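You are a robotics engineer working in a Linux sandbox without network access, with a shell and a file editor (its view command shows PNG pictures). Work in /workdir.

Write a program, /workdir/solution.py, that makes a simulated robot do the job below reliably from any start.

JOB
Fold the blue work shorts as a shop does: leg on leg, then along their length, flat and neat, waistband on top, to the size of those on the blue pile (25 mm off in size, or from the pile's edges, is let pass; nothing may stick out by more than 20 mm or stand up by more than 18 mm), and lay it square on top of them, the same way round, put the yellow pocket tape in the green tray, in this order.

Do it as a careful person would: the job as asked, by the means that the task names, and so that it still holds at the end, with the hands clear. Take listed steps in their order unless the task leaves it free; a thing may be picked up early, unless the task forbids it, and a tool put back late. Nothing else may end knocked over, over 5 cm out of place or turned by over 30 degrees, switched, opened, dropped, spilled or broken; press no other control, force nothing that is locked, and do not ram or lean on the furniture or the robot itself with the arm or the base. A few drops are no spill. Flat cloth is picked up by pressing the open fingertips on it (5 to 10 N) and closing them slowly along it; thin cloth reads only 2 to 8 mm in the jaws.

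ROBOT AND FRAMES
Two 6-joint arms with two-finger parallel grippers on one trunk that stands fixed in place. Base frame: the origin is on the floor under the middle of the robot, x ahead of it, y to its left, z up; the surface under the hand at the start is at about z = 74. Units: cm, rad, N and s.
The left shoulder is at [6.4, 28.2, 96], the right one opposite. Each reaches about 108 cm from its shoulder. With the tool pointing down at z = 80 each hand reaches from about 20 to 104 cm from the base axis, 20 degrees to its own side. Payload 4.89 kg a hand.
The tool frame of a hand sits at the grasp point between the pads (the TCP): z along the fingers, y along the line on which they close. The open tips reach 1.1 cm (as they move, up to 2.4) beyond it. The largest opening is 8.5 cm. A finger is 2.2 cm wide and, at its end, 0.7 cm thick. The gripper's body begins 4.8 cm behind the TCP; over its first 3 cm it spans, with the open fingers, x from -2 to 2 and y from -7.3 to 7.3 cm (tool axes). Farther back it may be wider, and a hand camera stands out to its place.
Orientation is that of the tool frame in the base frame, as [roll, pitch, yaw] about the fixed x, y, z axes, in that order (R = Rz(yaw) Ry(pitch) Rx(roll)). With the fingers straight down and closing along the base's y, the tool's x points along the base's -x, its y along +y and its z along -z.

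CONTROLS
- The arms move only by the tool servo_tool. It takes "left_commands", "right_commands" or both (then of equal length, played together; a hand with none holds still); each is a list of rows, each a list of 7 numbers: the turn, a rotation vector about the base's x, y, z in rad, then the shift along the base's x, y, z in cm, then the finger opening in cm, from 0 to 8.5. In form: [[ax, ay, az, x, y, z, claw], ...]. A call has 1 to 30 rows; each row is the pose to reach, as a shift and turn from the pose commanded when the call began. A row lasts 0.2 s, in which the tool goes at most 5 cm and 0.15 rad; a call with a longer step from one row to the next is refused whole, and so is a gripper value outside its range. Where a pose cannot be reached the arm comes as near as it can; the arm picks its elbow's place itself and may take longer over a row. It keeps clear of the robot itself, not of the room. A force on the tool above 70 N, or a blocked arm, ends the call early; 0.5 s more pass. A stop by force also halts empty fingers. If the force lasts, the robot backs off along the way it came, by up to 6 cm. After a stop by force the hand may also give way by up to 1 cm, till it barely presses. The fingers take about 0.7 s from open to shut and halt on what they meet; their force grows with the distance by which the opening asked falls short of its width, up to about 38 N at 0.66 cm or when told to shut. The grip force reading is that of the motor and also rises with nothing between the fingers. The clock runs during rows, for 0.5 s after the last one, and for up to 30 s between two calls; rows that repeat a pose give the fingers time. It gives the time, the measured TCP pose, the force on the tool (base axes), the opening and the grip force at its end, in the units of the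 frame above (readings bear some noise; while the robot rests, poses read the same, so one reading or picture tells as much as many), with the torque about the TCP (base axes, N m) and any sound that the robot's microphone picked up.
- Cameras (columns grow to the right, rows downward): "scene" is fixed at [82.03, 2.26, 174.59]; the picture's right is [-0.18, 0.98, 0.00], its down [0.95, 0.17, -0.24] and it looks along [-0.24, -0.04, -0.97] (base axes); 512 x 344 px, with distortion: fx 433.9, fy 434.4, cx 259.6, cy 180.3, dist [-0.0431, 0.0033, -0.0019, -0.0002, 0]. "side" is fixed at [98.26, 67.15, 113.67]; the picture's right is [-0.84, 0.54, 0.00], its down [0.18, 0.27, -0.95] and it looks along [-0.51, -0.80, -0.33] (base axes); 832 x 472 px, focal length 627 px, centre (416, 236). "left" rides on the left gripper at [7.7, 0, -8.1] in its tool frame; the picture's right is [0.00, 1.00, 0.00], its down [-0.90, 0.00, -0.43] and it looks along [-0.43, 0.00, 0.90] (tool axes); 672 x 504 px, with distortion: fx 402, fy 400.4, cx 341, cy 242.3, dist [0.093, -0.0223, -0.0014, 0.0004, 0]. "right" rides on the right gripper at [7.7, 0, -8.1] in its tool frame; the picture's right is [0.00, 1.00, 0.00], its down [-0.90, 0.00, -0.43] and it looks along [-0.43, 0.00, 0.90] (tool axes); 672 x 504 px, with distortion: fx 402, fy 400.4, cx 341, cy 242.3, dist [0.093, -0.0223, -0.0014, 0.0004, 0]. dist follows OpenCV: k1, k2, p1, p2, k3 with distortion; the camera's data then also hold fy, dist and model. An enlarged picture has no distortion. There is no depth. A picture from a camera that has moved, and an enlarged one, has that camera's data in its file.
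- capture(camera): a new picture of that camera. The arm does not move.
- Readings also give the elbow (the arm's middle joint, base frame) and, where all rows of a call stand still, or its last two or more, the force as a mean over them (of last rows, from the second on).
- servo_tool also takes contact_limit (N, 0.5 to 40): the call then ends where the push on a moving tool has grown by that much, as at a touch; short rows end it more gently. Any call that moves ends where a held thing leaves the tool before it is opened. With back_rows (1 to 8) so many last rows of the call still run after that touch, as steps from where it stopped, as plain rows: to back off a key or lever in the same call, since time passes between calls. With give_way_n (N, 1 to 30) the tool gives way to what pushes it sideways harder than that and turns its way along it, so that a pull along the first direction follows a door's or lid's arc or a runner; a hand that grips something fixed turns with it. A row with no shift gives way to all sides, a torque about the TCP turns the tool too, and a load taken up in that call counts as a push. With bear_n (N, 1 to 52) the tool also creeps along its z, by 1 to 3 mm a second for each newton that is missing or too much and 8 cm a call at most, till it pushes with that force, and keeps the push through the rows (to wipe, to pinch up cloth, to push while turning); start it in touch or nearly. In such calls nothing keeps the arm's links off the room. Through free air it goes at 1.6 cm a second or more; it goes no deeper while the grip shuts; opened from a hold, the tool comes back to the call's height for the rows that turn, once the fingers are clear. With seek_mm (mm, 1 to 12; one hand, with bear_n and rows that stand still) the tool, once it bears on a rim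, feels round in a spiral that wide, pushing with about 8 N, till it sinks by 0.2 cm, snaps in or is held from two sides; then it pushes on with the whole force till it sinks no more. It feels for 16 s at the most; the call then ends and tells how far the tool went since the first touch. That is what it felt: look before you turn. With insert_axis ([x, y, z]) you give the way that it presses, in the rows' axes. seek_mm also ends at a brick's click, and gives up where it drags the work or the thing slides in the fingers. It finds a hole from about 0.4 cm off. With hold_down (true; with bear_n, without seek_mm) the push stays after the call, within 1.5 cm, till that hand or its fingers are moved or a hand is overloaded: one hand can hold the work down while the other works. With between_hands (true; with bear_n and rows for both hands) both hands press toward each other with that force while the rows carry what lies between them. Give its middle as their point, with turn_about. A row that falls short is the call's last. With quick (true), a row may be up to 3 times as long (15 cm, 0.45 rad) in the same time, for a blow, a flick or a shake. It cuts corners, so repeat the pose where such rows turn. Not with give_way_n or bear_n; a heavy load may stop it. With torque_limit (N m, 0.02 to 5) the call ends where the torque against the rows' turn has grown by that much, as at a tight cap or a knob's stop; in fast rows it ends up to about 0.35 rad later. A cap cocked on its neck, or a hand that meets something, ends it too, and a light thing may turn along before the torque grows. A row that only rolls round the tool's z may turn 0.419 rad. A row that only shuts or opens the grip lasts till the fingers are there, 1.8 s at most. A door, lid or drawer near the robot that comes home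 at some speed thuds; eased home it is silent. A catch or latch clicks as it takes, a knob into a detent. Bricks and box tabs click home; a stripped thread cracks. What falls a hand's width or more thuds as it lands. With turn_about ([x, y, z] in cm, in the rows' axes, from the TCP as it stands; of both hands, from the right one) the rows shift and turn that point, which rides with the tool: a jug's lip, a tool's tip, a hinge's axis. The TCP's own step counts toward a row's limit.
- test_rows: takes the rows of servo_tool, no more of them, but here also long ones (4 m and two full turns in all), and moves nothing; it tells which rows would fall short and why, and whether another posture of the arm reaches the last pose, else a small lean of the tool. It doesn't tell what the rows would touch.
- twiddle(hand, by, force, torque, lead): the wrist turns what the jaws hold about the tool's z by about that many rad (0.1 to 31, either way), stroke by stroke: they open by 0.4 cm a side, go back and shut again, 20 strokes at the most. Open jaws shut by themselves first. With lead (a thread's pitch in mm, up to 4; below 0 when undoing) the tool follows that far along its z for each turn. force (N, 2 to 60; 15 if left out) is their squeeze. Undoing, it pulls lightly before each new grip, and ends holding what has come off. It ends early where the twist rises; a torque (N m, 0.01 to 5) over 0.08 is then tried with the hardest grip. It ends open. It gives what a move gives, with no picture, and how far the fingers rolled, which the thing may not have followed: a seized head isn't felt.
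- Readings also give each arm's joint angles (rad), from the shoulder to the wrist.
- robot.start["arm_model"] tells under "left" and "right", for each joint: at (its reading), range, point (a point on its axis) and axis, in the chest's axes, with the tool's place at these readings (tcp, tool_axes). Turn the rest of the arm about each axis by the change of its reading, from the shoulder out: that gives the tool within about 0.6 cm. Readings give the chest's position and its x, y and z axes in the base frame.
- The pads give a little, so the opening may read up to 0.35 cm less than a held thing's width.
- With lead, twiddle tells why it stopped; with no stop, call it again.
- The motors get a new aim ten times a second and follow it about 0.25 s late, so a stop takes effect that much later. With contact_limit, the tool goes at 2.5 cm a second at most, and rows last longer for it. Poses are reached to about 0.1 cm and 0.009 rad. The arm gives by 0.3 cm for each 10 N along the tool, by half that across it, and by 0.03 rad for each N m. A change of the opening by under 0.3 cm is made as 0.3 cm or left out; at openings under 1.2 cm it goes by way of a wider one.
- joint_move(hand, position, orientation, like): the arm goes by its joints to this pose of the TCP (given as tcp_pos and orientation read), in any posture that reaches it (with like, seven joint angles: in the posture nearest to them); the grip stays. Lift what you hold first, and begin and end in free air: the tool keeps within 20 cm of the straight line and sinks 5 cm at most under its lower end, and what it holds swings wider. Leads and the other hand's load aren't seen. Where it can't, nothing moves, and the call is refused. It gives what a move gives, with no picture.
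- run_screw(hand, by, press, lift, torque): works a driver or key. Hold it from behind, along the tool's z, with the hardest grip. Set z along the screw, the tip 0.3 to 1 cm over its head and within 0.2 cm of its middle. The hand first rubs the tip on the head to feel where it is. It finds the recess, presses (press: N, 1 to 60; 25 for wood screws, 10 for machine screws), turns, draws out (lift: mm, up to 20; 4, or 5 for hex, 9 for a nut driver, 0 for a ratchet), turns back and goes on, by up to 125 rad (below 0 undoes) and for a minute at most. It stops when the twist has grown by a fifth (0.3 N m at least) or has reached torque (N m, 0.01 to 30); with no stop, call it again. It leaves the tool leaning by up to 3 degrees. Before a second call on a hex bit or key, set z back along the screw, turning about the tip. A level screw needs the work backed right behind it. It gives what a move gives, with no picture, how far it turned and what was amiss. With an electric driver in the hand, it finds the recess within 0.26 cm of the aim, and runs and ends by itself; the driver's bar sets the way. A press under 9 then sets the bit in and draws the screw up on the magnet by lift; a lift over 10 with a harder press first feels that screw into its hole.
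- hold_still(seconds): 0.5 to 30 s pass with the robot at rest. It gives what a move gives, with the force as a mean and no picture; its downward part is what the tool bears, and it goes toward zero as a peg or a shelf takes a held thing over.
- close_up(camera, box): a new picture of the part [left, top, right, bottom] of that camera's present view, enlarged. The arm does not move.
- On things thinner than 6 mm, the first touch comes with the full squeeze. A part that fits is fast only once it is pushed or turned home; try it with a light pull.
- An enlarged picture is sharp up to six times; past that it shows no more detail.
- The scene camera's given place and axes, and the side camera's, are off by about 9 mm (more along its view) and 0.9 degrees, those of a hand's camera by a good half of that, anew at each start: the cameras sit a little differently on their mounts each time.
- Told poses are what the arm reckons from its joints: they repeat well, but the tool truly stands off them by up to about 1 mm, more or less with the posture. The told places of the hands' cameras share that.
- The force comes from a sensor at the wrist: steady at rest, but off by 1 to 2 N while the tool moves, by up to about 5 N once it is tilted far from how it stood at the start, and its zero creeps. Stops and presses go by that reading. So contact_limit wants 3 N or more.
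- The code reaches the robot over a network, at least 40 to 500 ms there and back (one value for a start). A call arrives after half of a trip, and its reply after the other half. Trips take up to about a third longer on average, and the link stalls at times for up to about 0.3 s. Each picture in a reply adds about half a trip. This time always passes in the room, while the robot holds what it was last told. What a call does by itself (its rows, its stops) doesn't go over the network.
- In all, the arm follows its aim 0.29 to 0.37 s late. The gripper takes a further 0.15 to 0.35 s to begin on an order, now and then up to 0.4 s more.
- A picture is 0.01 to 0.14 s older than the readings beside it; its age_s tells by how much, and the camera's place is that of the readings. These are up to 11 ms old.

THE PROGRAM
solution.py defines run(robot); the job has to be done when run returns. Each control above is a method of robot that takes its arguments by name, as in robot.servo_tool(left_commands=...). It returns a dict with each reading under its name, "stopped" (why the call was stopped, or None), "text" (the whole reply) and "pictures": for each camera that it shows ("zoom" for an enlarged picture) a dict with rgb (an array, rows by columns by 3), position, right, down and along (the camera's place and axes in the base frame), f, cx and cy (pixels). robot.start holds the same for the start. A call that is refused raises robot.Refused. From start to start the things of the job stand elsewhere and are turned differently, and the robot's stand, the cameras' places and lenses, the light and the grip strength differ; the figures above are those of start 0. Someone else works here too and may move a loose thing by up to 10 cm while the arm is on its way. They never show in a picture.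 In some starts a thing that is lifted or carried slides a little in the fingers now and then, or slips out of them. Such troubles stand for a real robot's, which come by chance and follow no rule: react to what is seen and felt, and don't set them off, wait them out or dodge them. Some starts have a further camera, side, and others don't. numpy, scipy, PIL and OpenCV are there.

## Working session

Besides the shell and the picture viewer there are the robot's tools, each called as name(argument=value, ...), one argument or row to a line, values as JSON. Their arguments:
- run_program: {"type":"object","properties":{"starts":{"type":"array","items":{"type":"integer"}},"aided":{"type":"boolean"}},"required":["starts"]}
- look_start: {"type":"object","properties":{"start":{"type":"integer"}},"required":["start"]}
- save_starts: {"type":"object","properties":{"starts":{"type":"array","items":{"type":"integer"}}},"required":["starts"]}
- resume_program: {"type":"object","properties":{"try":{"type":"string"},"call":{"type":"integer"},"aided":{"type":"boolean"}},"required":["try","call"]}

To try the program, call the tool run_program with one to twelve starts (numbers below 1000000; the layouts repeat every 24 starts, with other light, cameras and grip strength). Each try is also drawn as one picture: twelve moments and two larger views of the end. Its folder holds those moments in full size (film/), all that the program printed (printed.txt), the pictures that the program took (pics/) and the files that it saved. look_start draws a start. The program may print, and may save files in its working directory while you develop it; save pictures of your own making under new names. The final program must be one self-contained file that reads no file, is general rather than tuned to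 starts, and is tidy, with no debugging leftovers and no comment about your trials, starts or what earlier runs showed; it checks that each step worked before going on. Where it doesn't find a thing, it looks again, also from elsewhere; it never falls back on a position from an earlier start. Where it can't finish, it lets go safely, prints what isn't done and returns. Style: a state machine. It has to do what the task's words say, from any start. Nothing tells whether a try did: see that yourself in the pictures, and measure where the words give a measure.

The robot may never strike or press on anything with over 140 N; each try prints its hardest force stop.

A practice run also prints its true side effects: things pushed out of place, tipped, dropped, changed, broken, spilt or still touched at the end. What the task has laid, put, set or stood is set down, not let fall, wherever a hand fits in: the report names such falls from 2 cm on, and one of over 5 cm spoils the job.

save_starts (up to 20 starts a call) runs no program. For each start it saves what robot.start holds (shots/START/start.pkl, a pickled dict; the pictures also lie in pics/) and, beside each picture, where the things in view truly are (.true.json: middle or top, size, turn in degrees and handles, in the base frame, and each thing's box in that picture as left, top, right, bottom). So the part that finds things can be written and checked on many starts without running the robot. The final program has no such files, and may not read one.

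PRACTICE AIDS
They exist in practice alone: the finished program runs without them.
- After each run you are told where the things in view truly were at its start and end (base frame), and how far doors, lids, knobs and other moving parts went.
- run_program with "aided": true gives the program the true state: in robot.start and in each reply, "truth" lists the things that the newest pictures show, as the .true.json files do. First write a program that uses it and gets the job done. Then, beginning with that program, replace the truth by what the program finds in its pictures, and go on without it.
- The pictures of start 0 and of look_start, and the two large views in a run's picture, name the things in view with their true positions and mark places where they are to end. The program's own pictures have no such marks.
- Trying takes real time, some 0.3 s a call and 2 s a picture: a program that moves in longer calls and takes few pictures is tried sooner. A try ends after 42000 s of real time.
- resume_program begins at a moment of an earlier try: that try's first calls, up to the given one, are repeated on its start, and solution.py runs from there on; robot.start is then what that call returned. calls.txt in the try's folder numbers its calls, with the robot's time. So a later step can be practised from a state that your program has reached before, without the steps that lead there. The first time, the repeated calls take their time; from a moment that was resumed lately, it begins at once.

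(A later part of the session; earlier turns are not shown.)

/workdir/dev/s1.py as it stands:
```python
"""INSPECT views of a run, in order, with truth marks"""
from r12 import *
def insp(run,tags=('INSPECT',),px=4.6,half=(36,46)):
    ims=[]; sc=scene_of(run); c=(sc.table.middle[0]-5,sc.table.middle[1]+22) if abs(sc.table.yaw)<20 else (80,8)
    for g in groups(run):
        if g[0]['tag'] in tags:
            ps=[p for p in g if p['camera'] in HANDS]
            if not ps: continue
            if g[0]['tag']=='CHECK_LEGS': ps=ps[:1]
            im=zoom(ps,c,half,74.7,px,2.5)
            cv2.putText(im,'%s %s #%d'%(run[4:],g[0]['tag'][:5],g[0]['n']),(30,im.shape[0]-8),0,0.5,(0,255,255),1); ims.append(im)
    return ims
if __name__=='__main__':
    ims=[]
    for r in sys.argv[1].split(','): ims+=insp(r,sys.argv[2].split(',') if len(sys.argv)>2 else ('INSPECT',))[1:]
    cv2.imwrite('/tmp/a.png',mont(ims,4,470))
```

View /tmp/b.png

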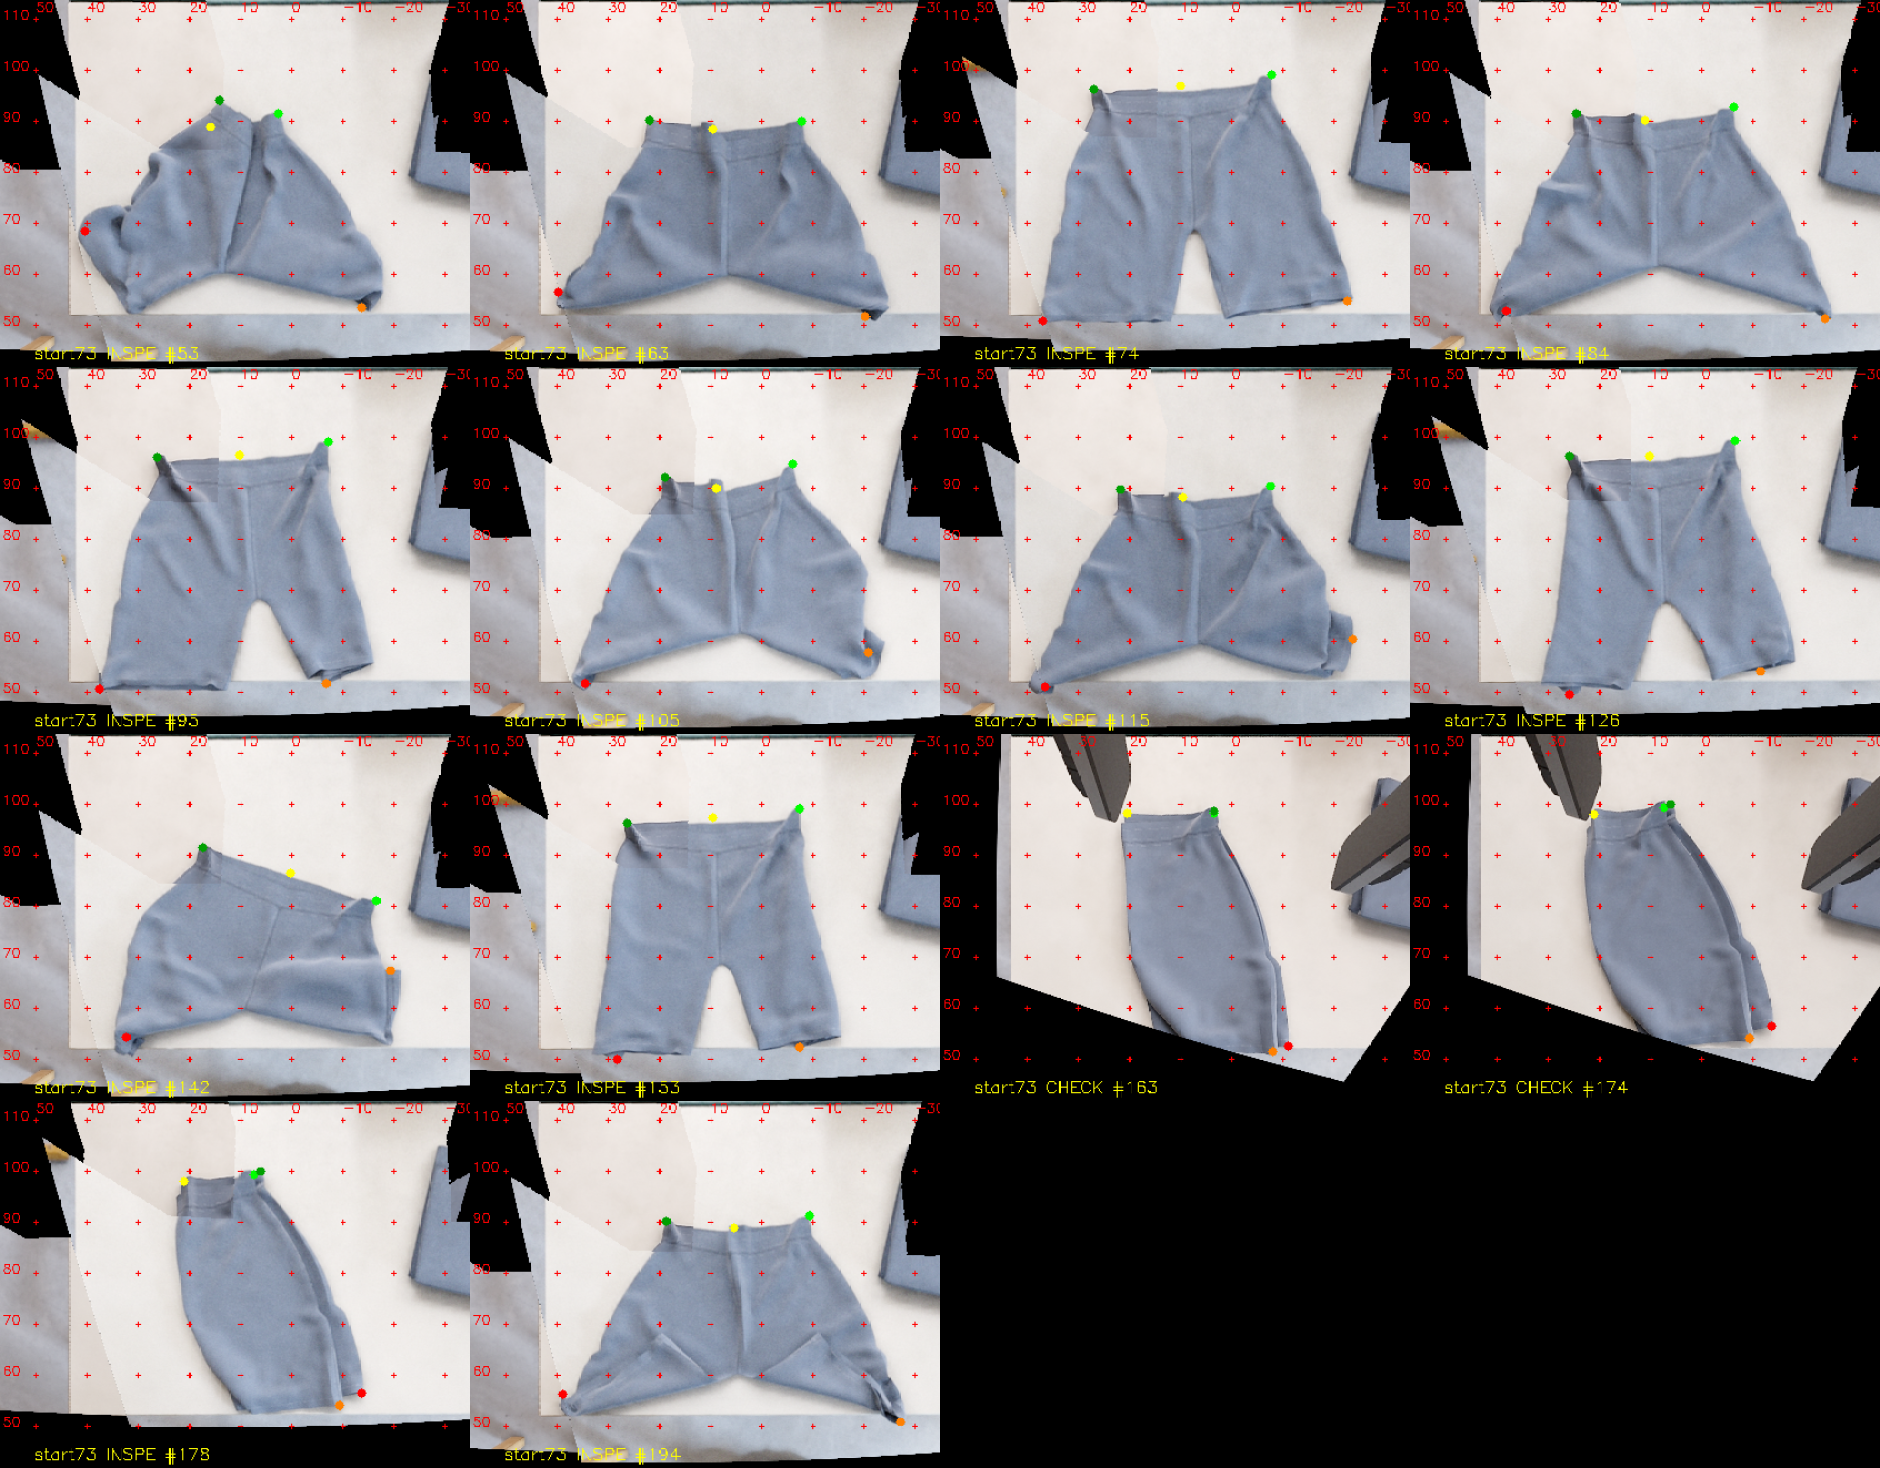

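View /tmp/a.png

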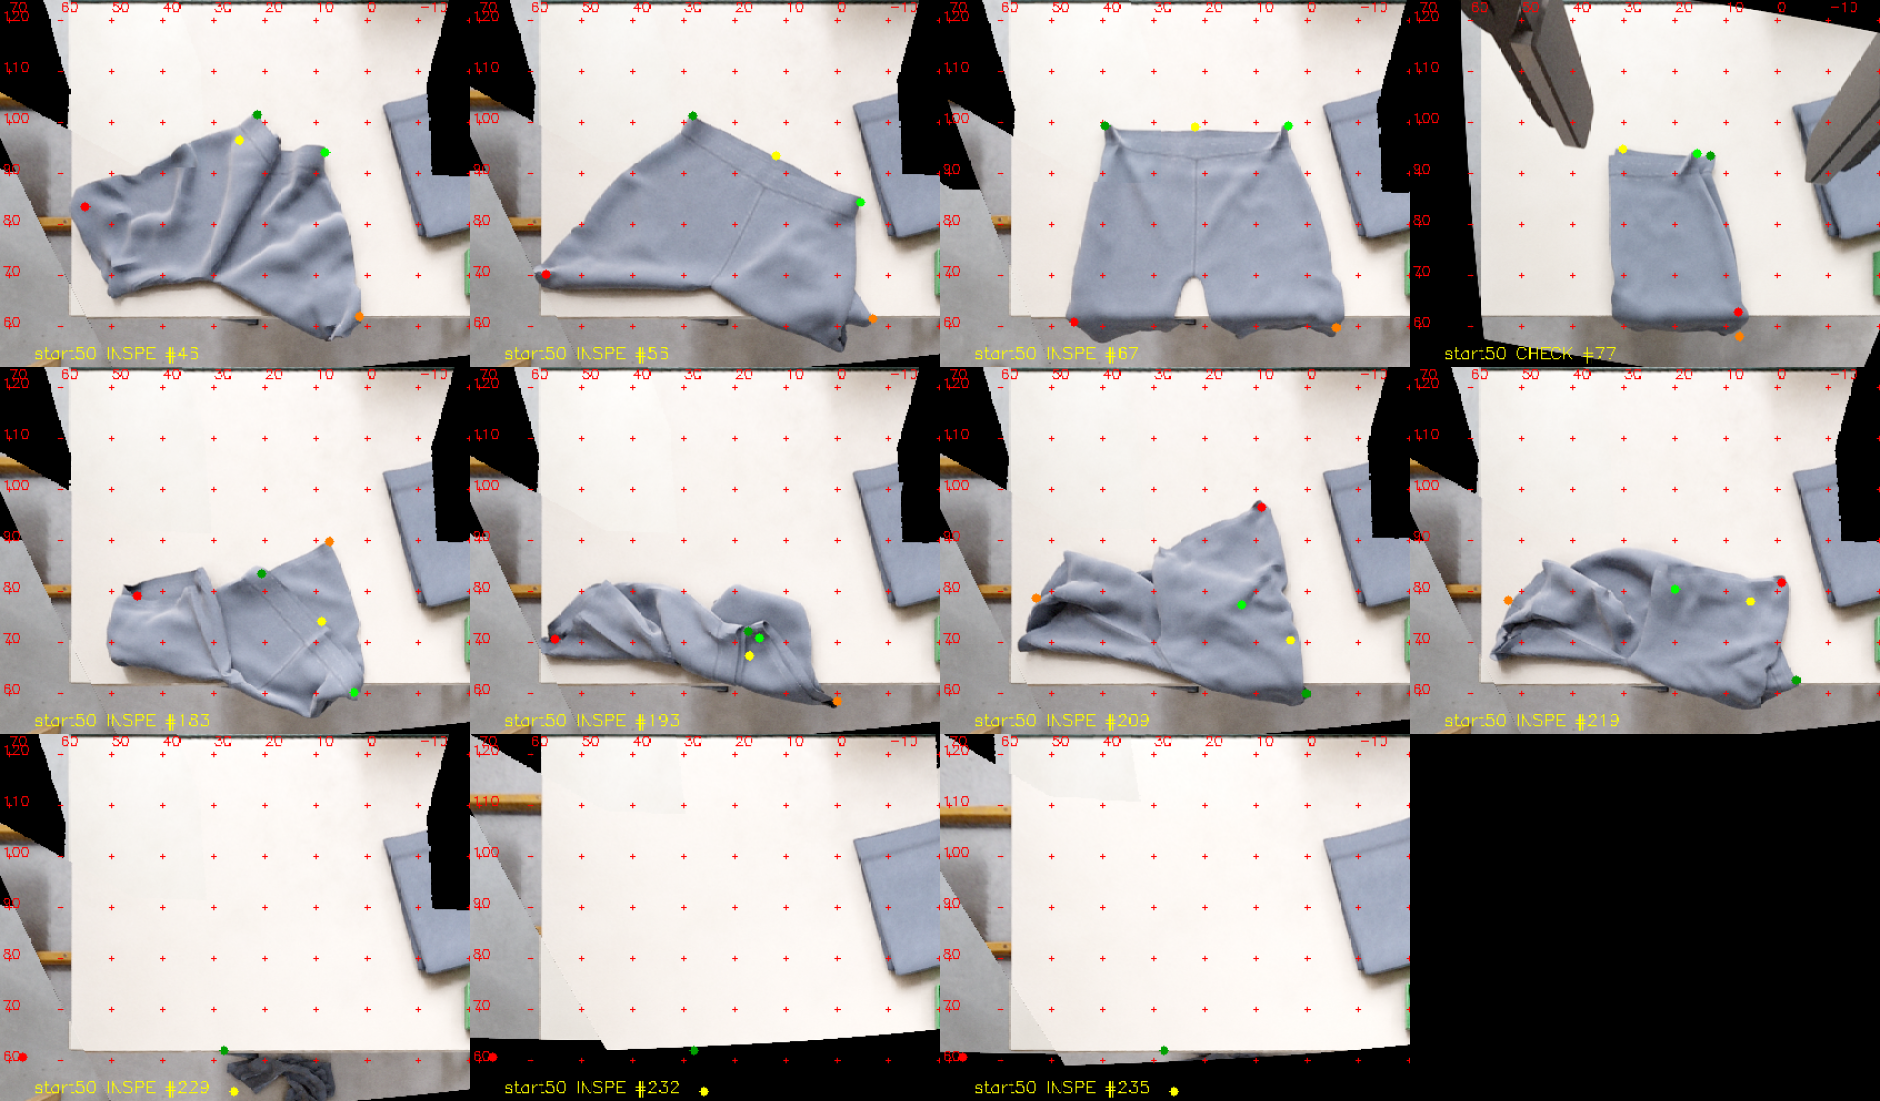

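```bash
cd /workdir/dev; python3 s1.py 015_start61 INSPECT; cp /tmp/a.png /tmp/b.png;  python3 s1.py 015_start59,015_start55 INSPECT
```

```text
(no output)
```

View /tmp/b.png

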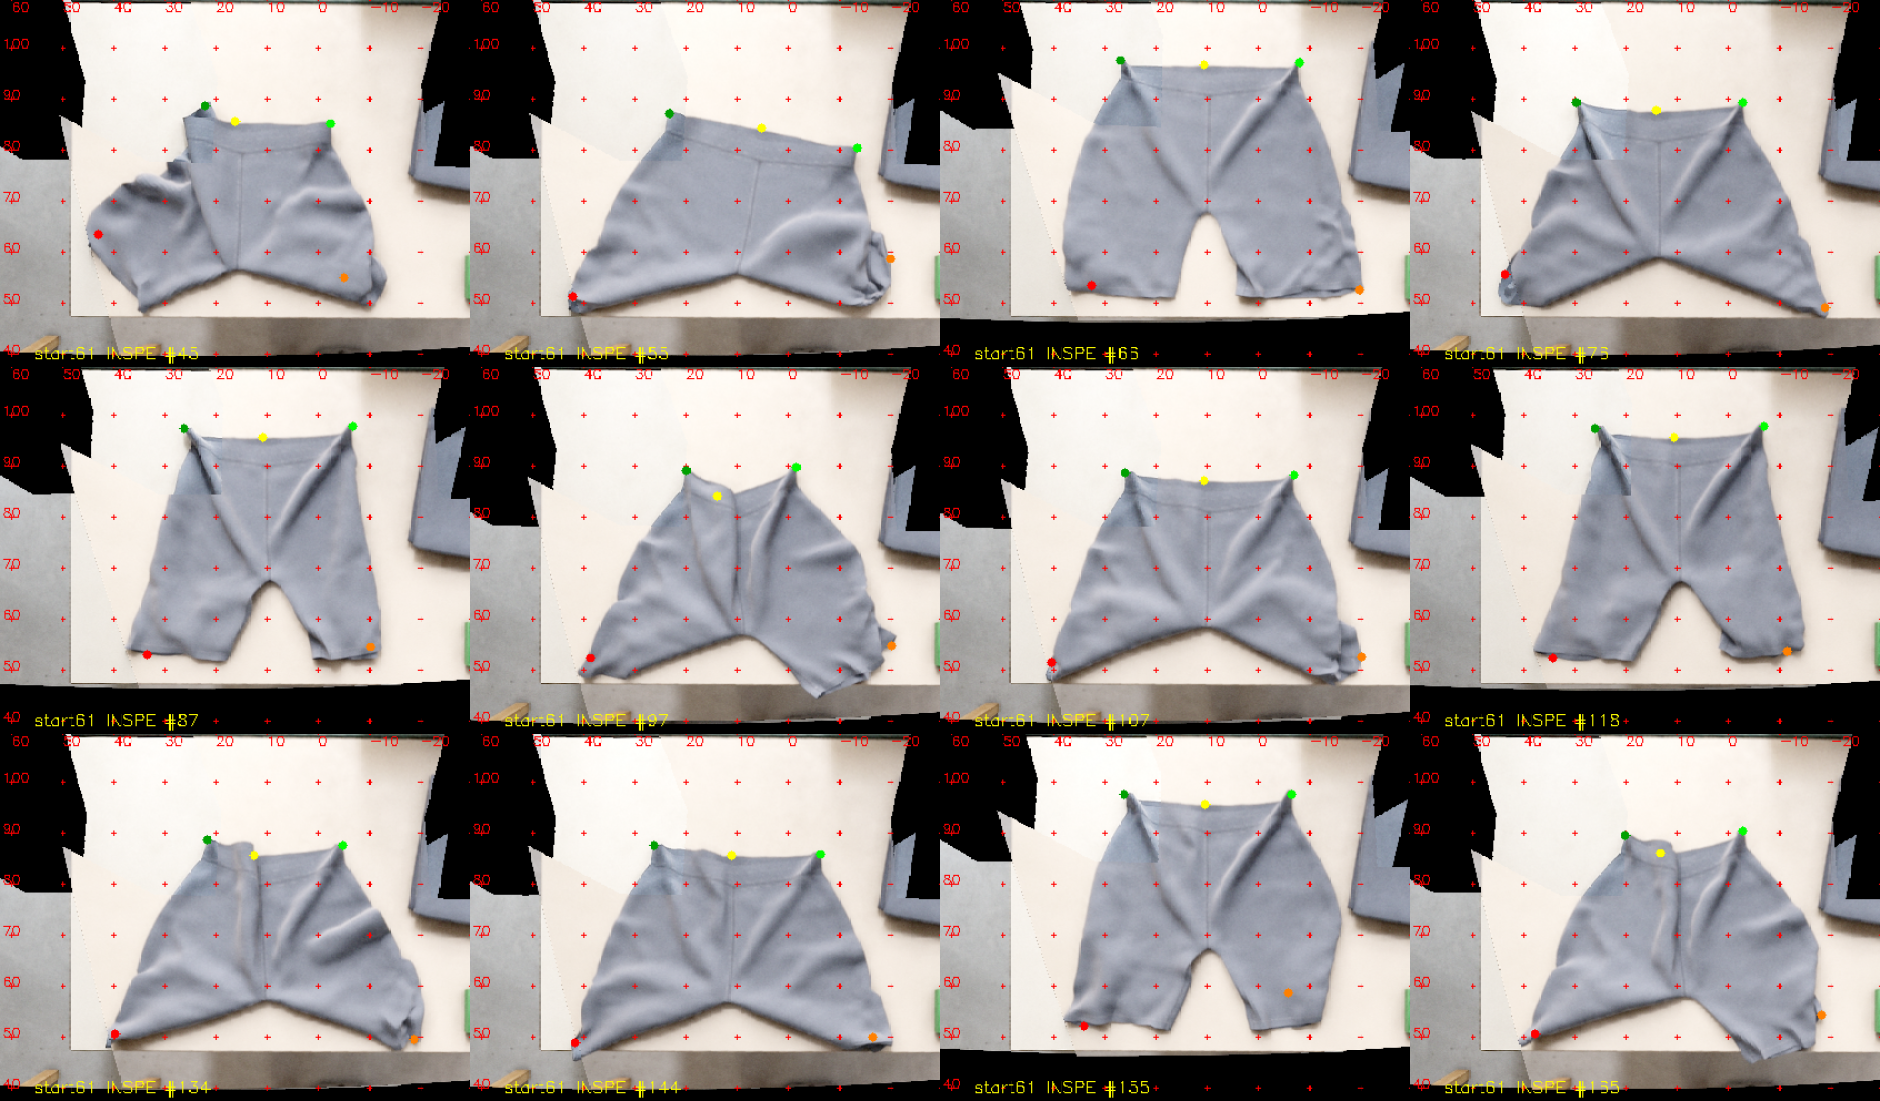

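View /tmp/a.png

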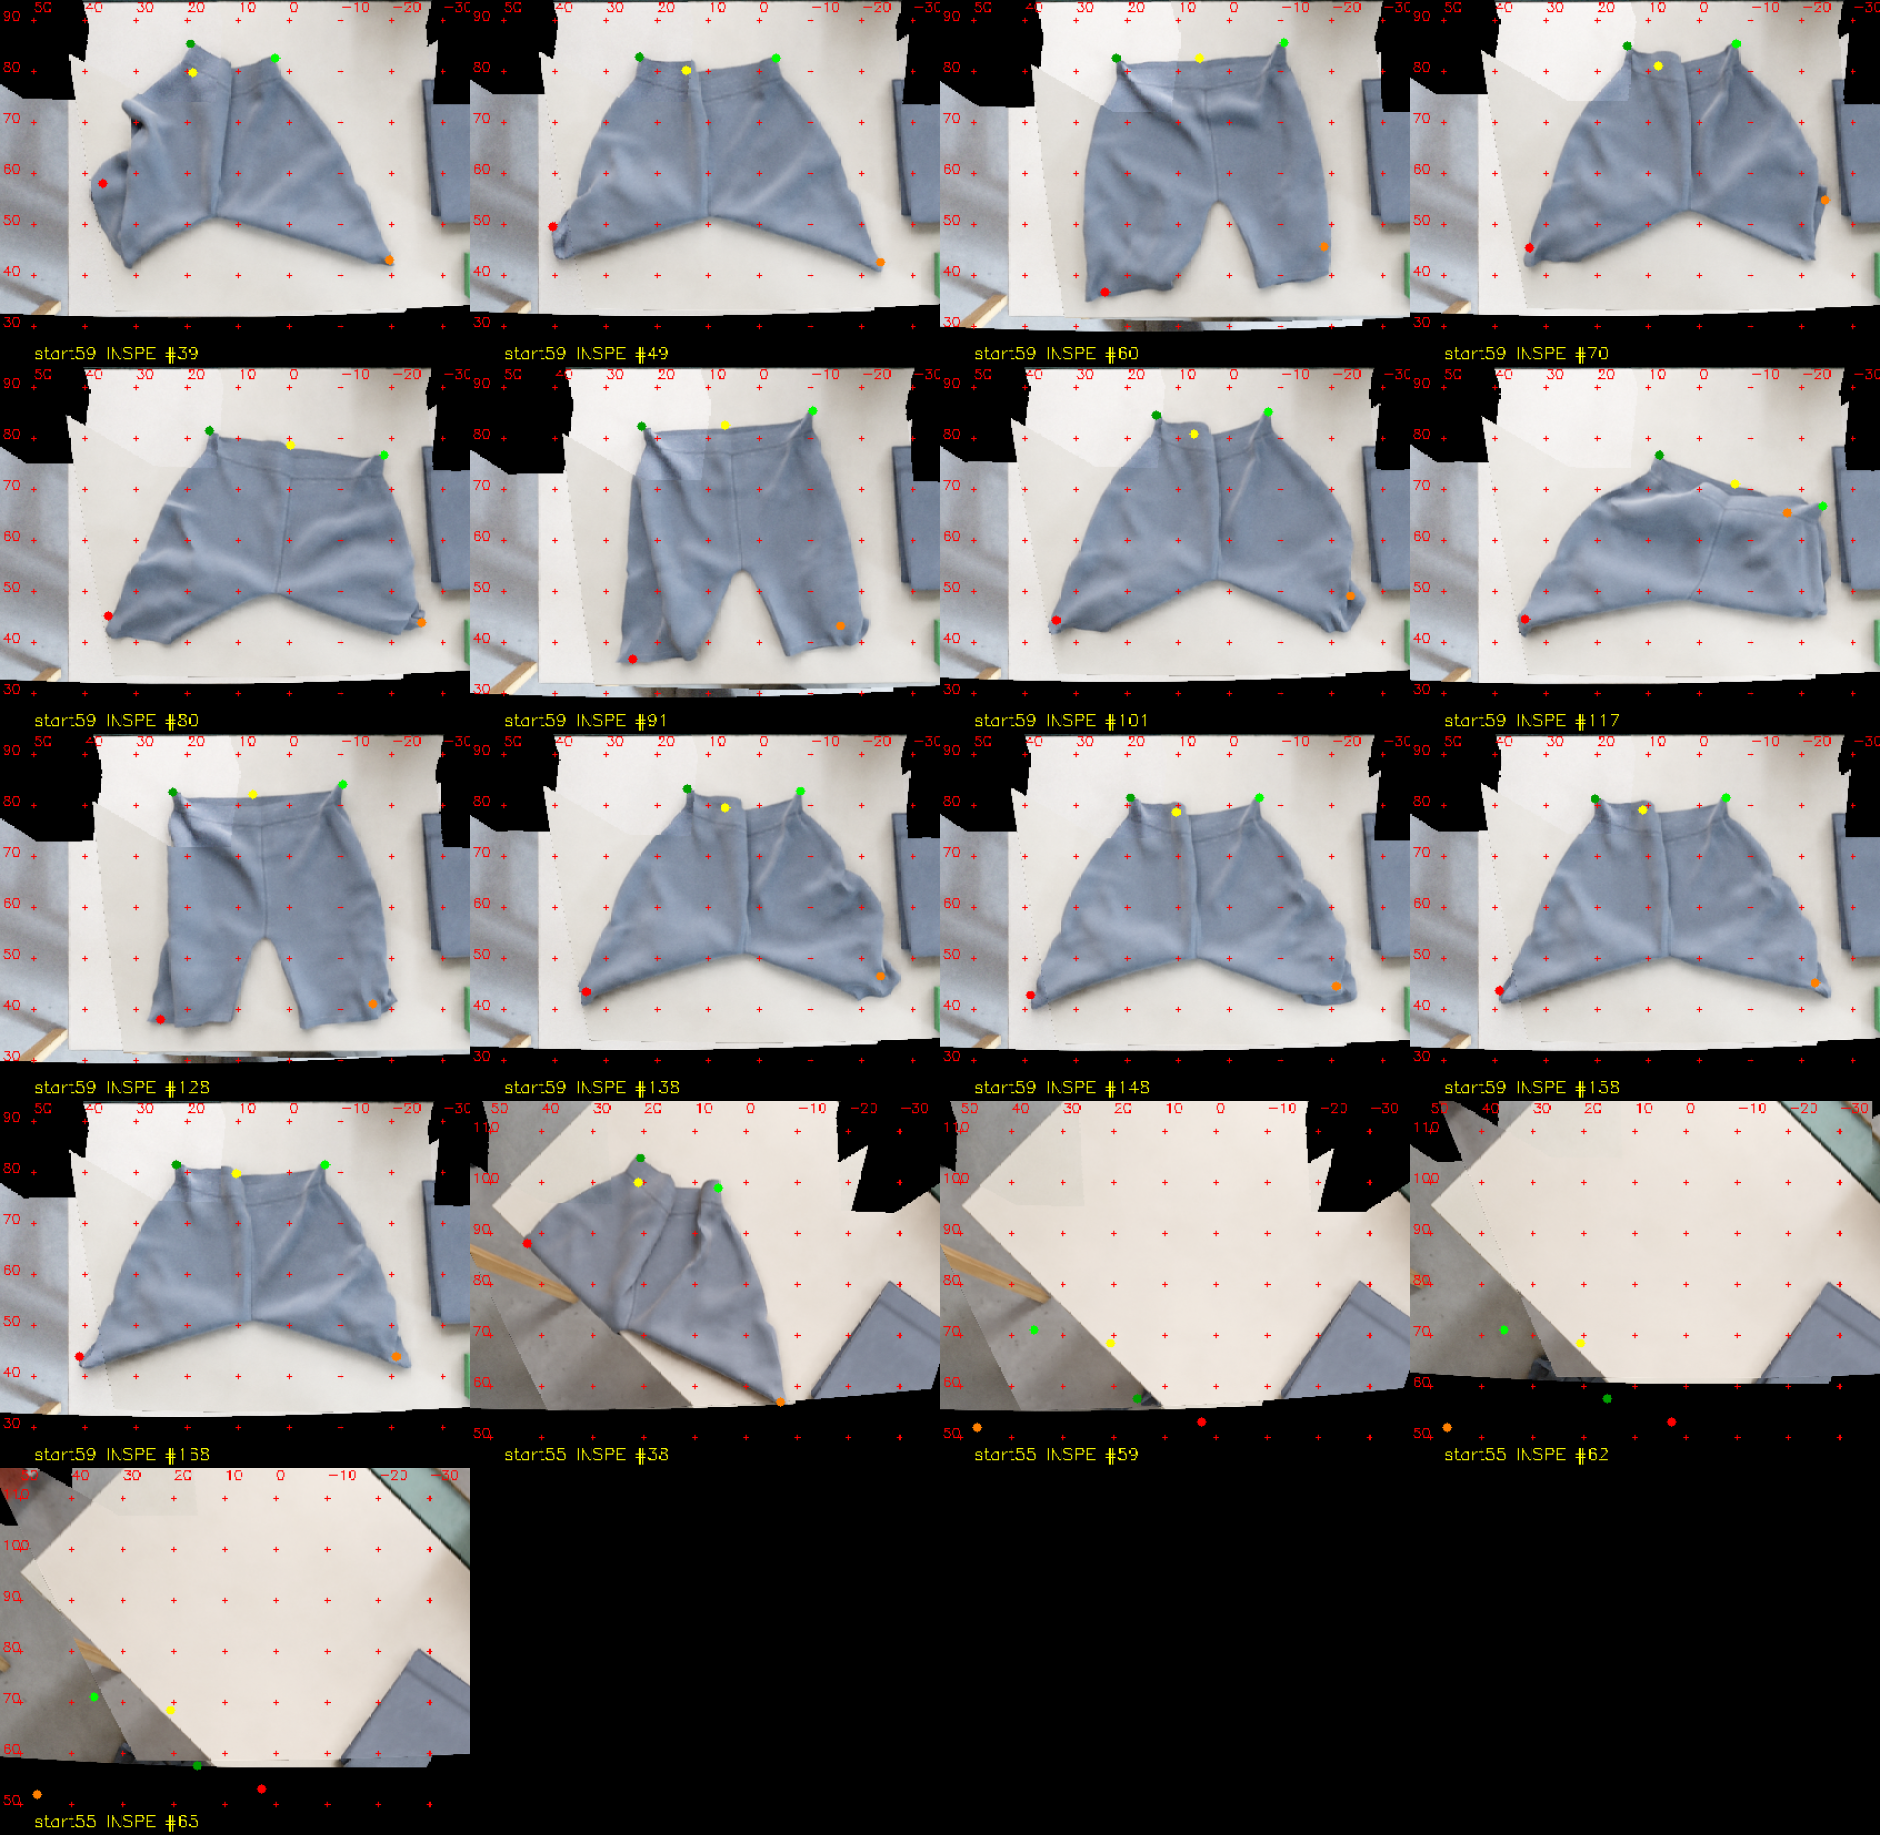

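```bash
cd /workdir/dev; awk '/def open_out/,/def lay_doubled/' job_e12.py; grep -n "def waist_pinches" -A22 job_e12.py; ls ../runs; python3 s1.py 014_start49,014_start24,014_start31 INSPECT,CHECK_LEGS
```

```text
    def open_out(self):
        """Both hands take the waistband and draw the shorts out flat, legs trailing."""
        hands = self.hands
        (one, out_one), (two, out_two) = self.waist.grips
        for in_one, in_two in sorted(product((0.0, 0.12, 0.24), repeat=2), key=sum):
            places = [(mix(one, two, in_one) + out_one, heading(out_one) + 90.0), (mix(two, one, in_two) + out_two, heading(out_two) + 90.0)]
            _, pinches = min((hands.pinch_pair(dict(zip(HANDS, order)), slack=30) for order in (places, places[::-1])), key=lambda r: r[0])
            if pinches:
                break
        else:
            return State.REGRIP
        hands.pinch(pinches, ease=1.3)
        frame = self.scene.place_to_open_out()
        self.where, self.laid = frame.place((-22.0, 0.0)), None

        def path(span):
            return hands.longest_drape({h: at(frame.place((0.0, -SIDE[h] * span / 2)), TABLE_Z + 0.7) for h in HANDS}, frame.yaw, LENGTH - 3.0, 61.0)

        hands.carry(hands.lift(self.body.move(), 12.0), first(path(min(hands.span(), 28.0)) or []), 6.0).run()
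        hands.unpinch(hands.follow(self.body.move(), path(hands.tighten(WAIST + 2.0) - 0.8)))
        return State.INSPECT

    # -- folding

    def leg_on_leg(self):
        """Lifted by both ends of the centre seam the shorts hang leg on leg, and are laid down so."""
        hands, (top, crotch) = self.hands, self.seam
        yaw, span = heading(top - crotch), dist(top, crotch) + 0.3
        options = [(*hands.pinch_pair({h: (top, yaw), OTHER[h]: (crotch, yaw)}, leans=(-20, -10, 0, 10, 20)), h) for h in HANDS]
        for _, pinches, waist_hand in sorted((option for option in options if option[1]), key=lambda option: option[0] - 20.0 * SIDE[option[2]]):
            frame = self.scene.place_to_double(waist_hand, self.DROOP)
            ends = {waist_hand: at(frame.place((-3.2, 2.0)), TABLE_Z + 1.5), OTHER[waist_hand]: at(frame.place((-3.2 - span, 2.0)), TABLE_Z + 1.5)}
            hands.note_twist(pinches)
            path = hands.longest_drape(ends, frame.yaw + 90.0 - self.DROOP, 33.5, 50.0, 45.0 * SIDE[waist_hand])
            if path:
                break
        else:
            return State.OPEN_OUT if self.waist else State.INSPECT
        hands.pinch(pinches)
        self.doubled, self.where, self.laid = frame, frame.place((-23.0, 14.0)), [end[:2] for end in ends.values()]
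        hands.carry(hands.lift(self.body.move(), 18.0), path[0]).wait(HANDS, 2).run()
        hands.check_holds()
        hands.let_go(hands.follow(self.body.move(), path[1:]), HANDS, 2.6).run()
        return State.CHECK_LEGS

    def check_legs(self):
        scene = self.scene
        pics = self.hands.look_at({"left": self.where, "right": scene.pile.place(PILE_SIZE / 2)}, 54.0)
        scene.pile = find_pile(pics[1:], scene.table) or find_pile(pics, scene.table) or scene.pile
        self.shorts = scene.shorts(pics[:1])
        if not self.shorts:
            return State.INSPECT
        self.doubled = self.shorts.doubled(self.doubled)
        shape = self.doubled.place(HALF_SHORTS)
        covered, beyond = self.shorts.covers(shape, scene.table, 2.5), self.shorts.beyond(shape)
        if covered > 0.97 and beyond < 2.4:
            return State.FOLD
        return self.lay_legs_again() if covered > 0.75 and self.waist else State.INSPECT

    def lay_legs_again(self):
        """Doubled shorts are taken up again by their fold."""
        self.seam, self.waist = self.doubled.place([(-3.2, 2.4), (2.4 - RISE, 2.4)]), None
        return State.LEG_ON_LEG

    def fold(self):
        """Lifted by both ends of the line across them, the doubled shorts hang folded along their length."""
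        frame = self.doubled
        width = 10.0 + self.shorts.edge(frame.place((-self.FOLD_AT, 10.0)), frame.b, 25.0)
        _, pinches = self.hands.pinch_pair({h: (frame.place((-self.FOLD_AT, b)), frame.yaw + 90.0) for h, b in zip(HANDS, (self.INSET, width - self.INSET))},
                                           height=0.3, opening=6.0, leans=(-20, -10, 0, 10, 20))
        if not pinches:
            return self.lay_legs_again() if self.waist else State.INSPECT
        self.hands.pinch(pinches)
        return State.STACK

    def over_pile(self, ahead, height, span, roll=0.0, lead=0.0):
        """Both hands hold the fold that far over the pile, the right one ahead by lead."""
        pile = self.scene.pile
        places = (ahead, self.INSET + 0.4), (ahead + lead, self.INSET + 0.4 + np.sqrt(span ** 2 - lead ** 2))
        tips = {h: at(pile.place(ab), PILE_TOP + height) for h, ab in zip(HANDS, places)}
        return first(self.hands.pair(tips, share * roll) for share in (1.0, 0.7, 0.4, 0.0))

    def fling(self, reach, span):
        """Poses that swing the hanging shorts back and then out, and bring the hands down that far over the pile."""
        starts = list(filter(None, (self.over_pile(2.5, 19.0, span, roll, 2.0) for roll in (30.0, 15.0, 0.0))))
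        shifts = np.array([at((reach - 2.5 + ahead) * self.scene.pile.a, height - 19.0) for ahead, height in self.FLING])
        paths = [first(self.body.arm[h].leaning_path(start[h].tip + shifts, start[h].rot, 0.8) for start in starts) for h in HANDS]
        return [dict(zip(HANDS, poses)) for poses in zip(*paths)] if all(paths) else None

    def stack(self):
        """A short swing lays the waistband beyond the pile, from where the shorts are drawn back onto it."""
        hands, span = self.hands, self.hands.span()
        reach = first(ahead for ahead in np.arange(16.0, 5.0, -1.0) if self.fling(ahead, span))
        if not reach:
            raise Trouble("the pile is out of reach")
        swing = self.fling(reach, span)
        self.where, self.pressed = self.scene.pile.place((13.0, -15.0)), False
        hands.carry(hands.lift(self.body.move(), 22.0), swing[0], 4.0).wait(HANDS, 5).run()
        hands.check_holds()
        hands.follow(self.body.move(), swing[1:], 14.9).run()
        drawn = [self.over_pile(mix(2.5, reach - 3.0, s), mix(2.3, 7.5, s), span, mix(50.0, 30.0, s), 2.0 * s) for s in np.linspace(1.0, 0.0, 5)]
        hands.follow(self.body.move(), drawn + [self.over_pile(2.5, 1.3, span, 50.0)], 5.0).run()
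        hands.check_holds()
        hands.let_go(self.body.move(), HANDS, 2.6).run()
        return State.CHECK_STACK

    def check_stack(self):
        scene = self.scene
        view = self.body.viewpoint("right", scene.pile.place(PILE_SIZE / 2), 47.0 + 3.0 * (self.visits[State.CHECK_STACK] % 3))
        self.hands.travel({"left": self.hands.aside("left"), "right": view}).wait(HANDS, 1).run()
        fault = stack_fault(self.body.capture("right"), scene.pile, scene.table)
        if fault:
            print("CHECK_STACK:", fault)
            return State.UNSTACK if self.visits[State.STACK] < self.MOST_STACKINGS else State.GIVE_UP
        if not self.pressed:
            return State.PRESS
        self.undone.pop(0)
        return State.STOW_TAPE

    def unstack(self):
        """Takes badly laid shorts off the pile again."""
        pile = self.scene.pile
        self.hands.pinch(self.next_try([{"right": pinch} for ab in ((5.0, 20.0), (12.0, 12.0), (5.0, 5.0), (21.0, 10.0), (15.0, 24.0))
                                        for pinch in self.hands.pinch_options("right", pile.place(ab), pile.yaw, 45, PILE_TOP - TABLE_Z + 0.6)[:1]]))
        return State.TAKE_TAIL

    def press(self):
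        """Pats the folds and edges flat."""
        pile, self.pressed = self.scene.pile, True
        self.hands.pat("right", pile.place(self.PATS), pile.yaw, PILE_TOP - TABLE_Z + 0.7)
        return State.CHECK_STACK


def run(robot):
    Job(robot).run()
002_start1
004_start3
005_start15
005_start3
005_start9
006_start0
006_start1
006_start11
006_start17
006_start2
006_start22
006_start23
006_start5
006_start6
006_start7
006_start8
006_start9
007_start12
007_start13
007_start15
007_start16
007_start19
007_start3
008_start13
008_start15
008_start3
009_start12
009_start13
009_start15
009_start17
009_start21
009_start3
010_start25
010_start29
010_start34
010_start36
010_start43
010_start47
011_start25
011_start29
011_start34
011_start36
011_start43
011_start47
012_start36
013_start36
014_start24
014_start28
014_start30
014_start31
014_start49
014_start71
015_start48
015_start50
015_start55
015_start59
015_start61
015_start73
```

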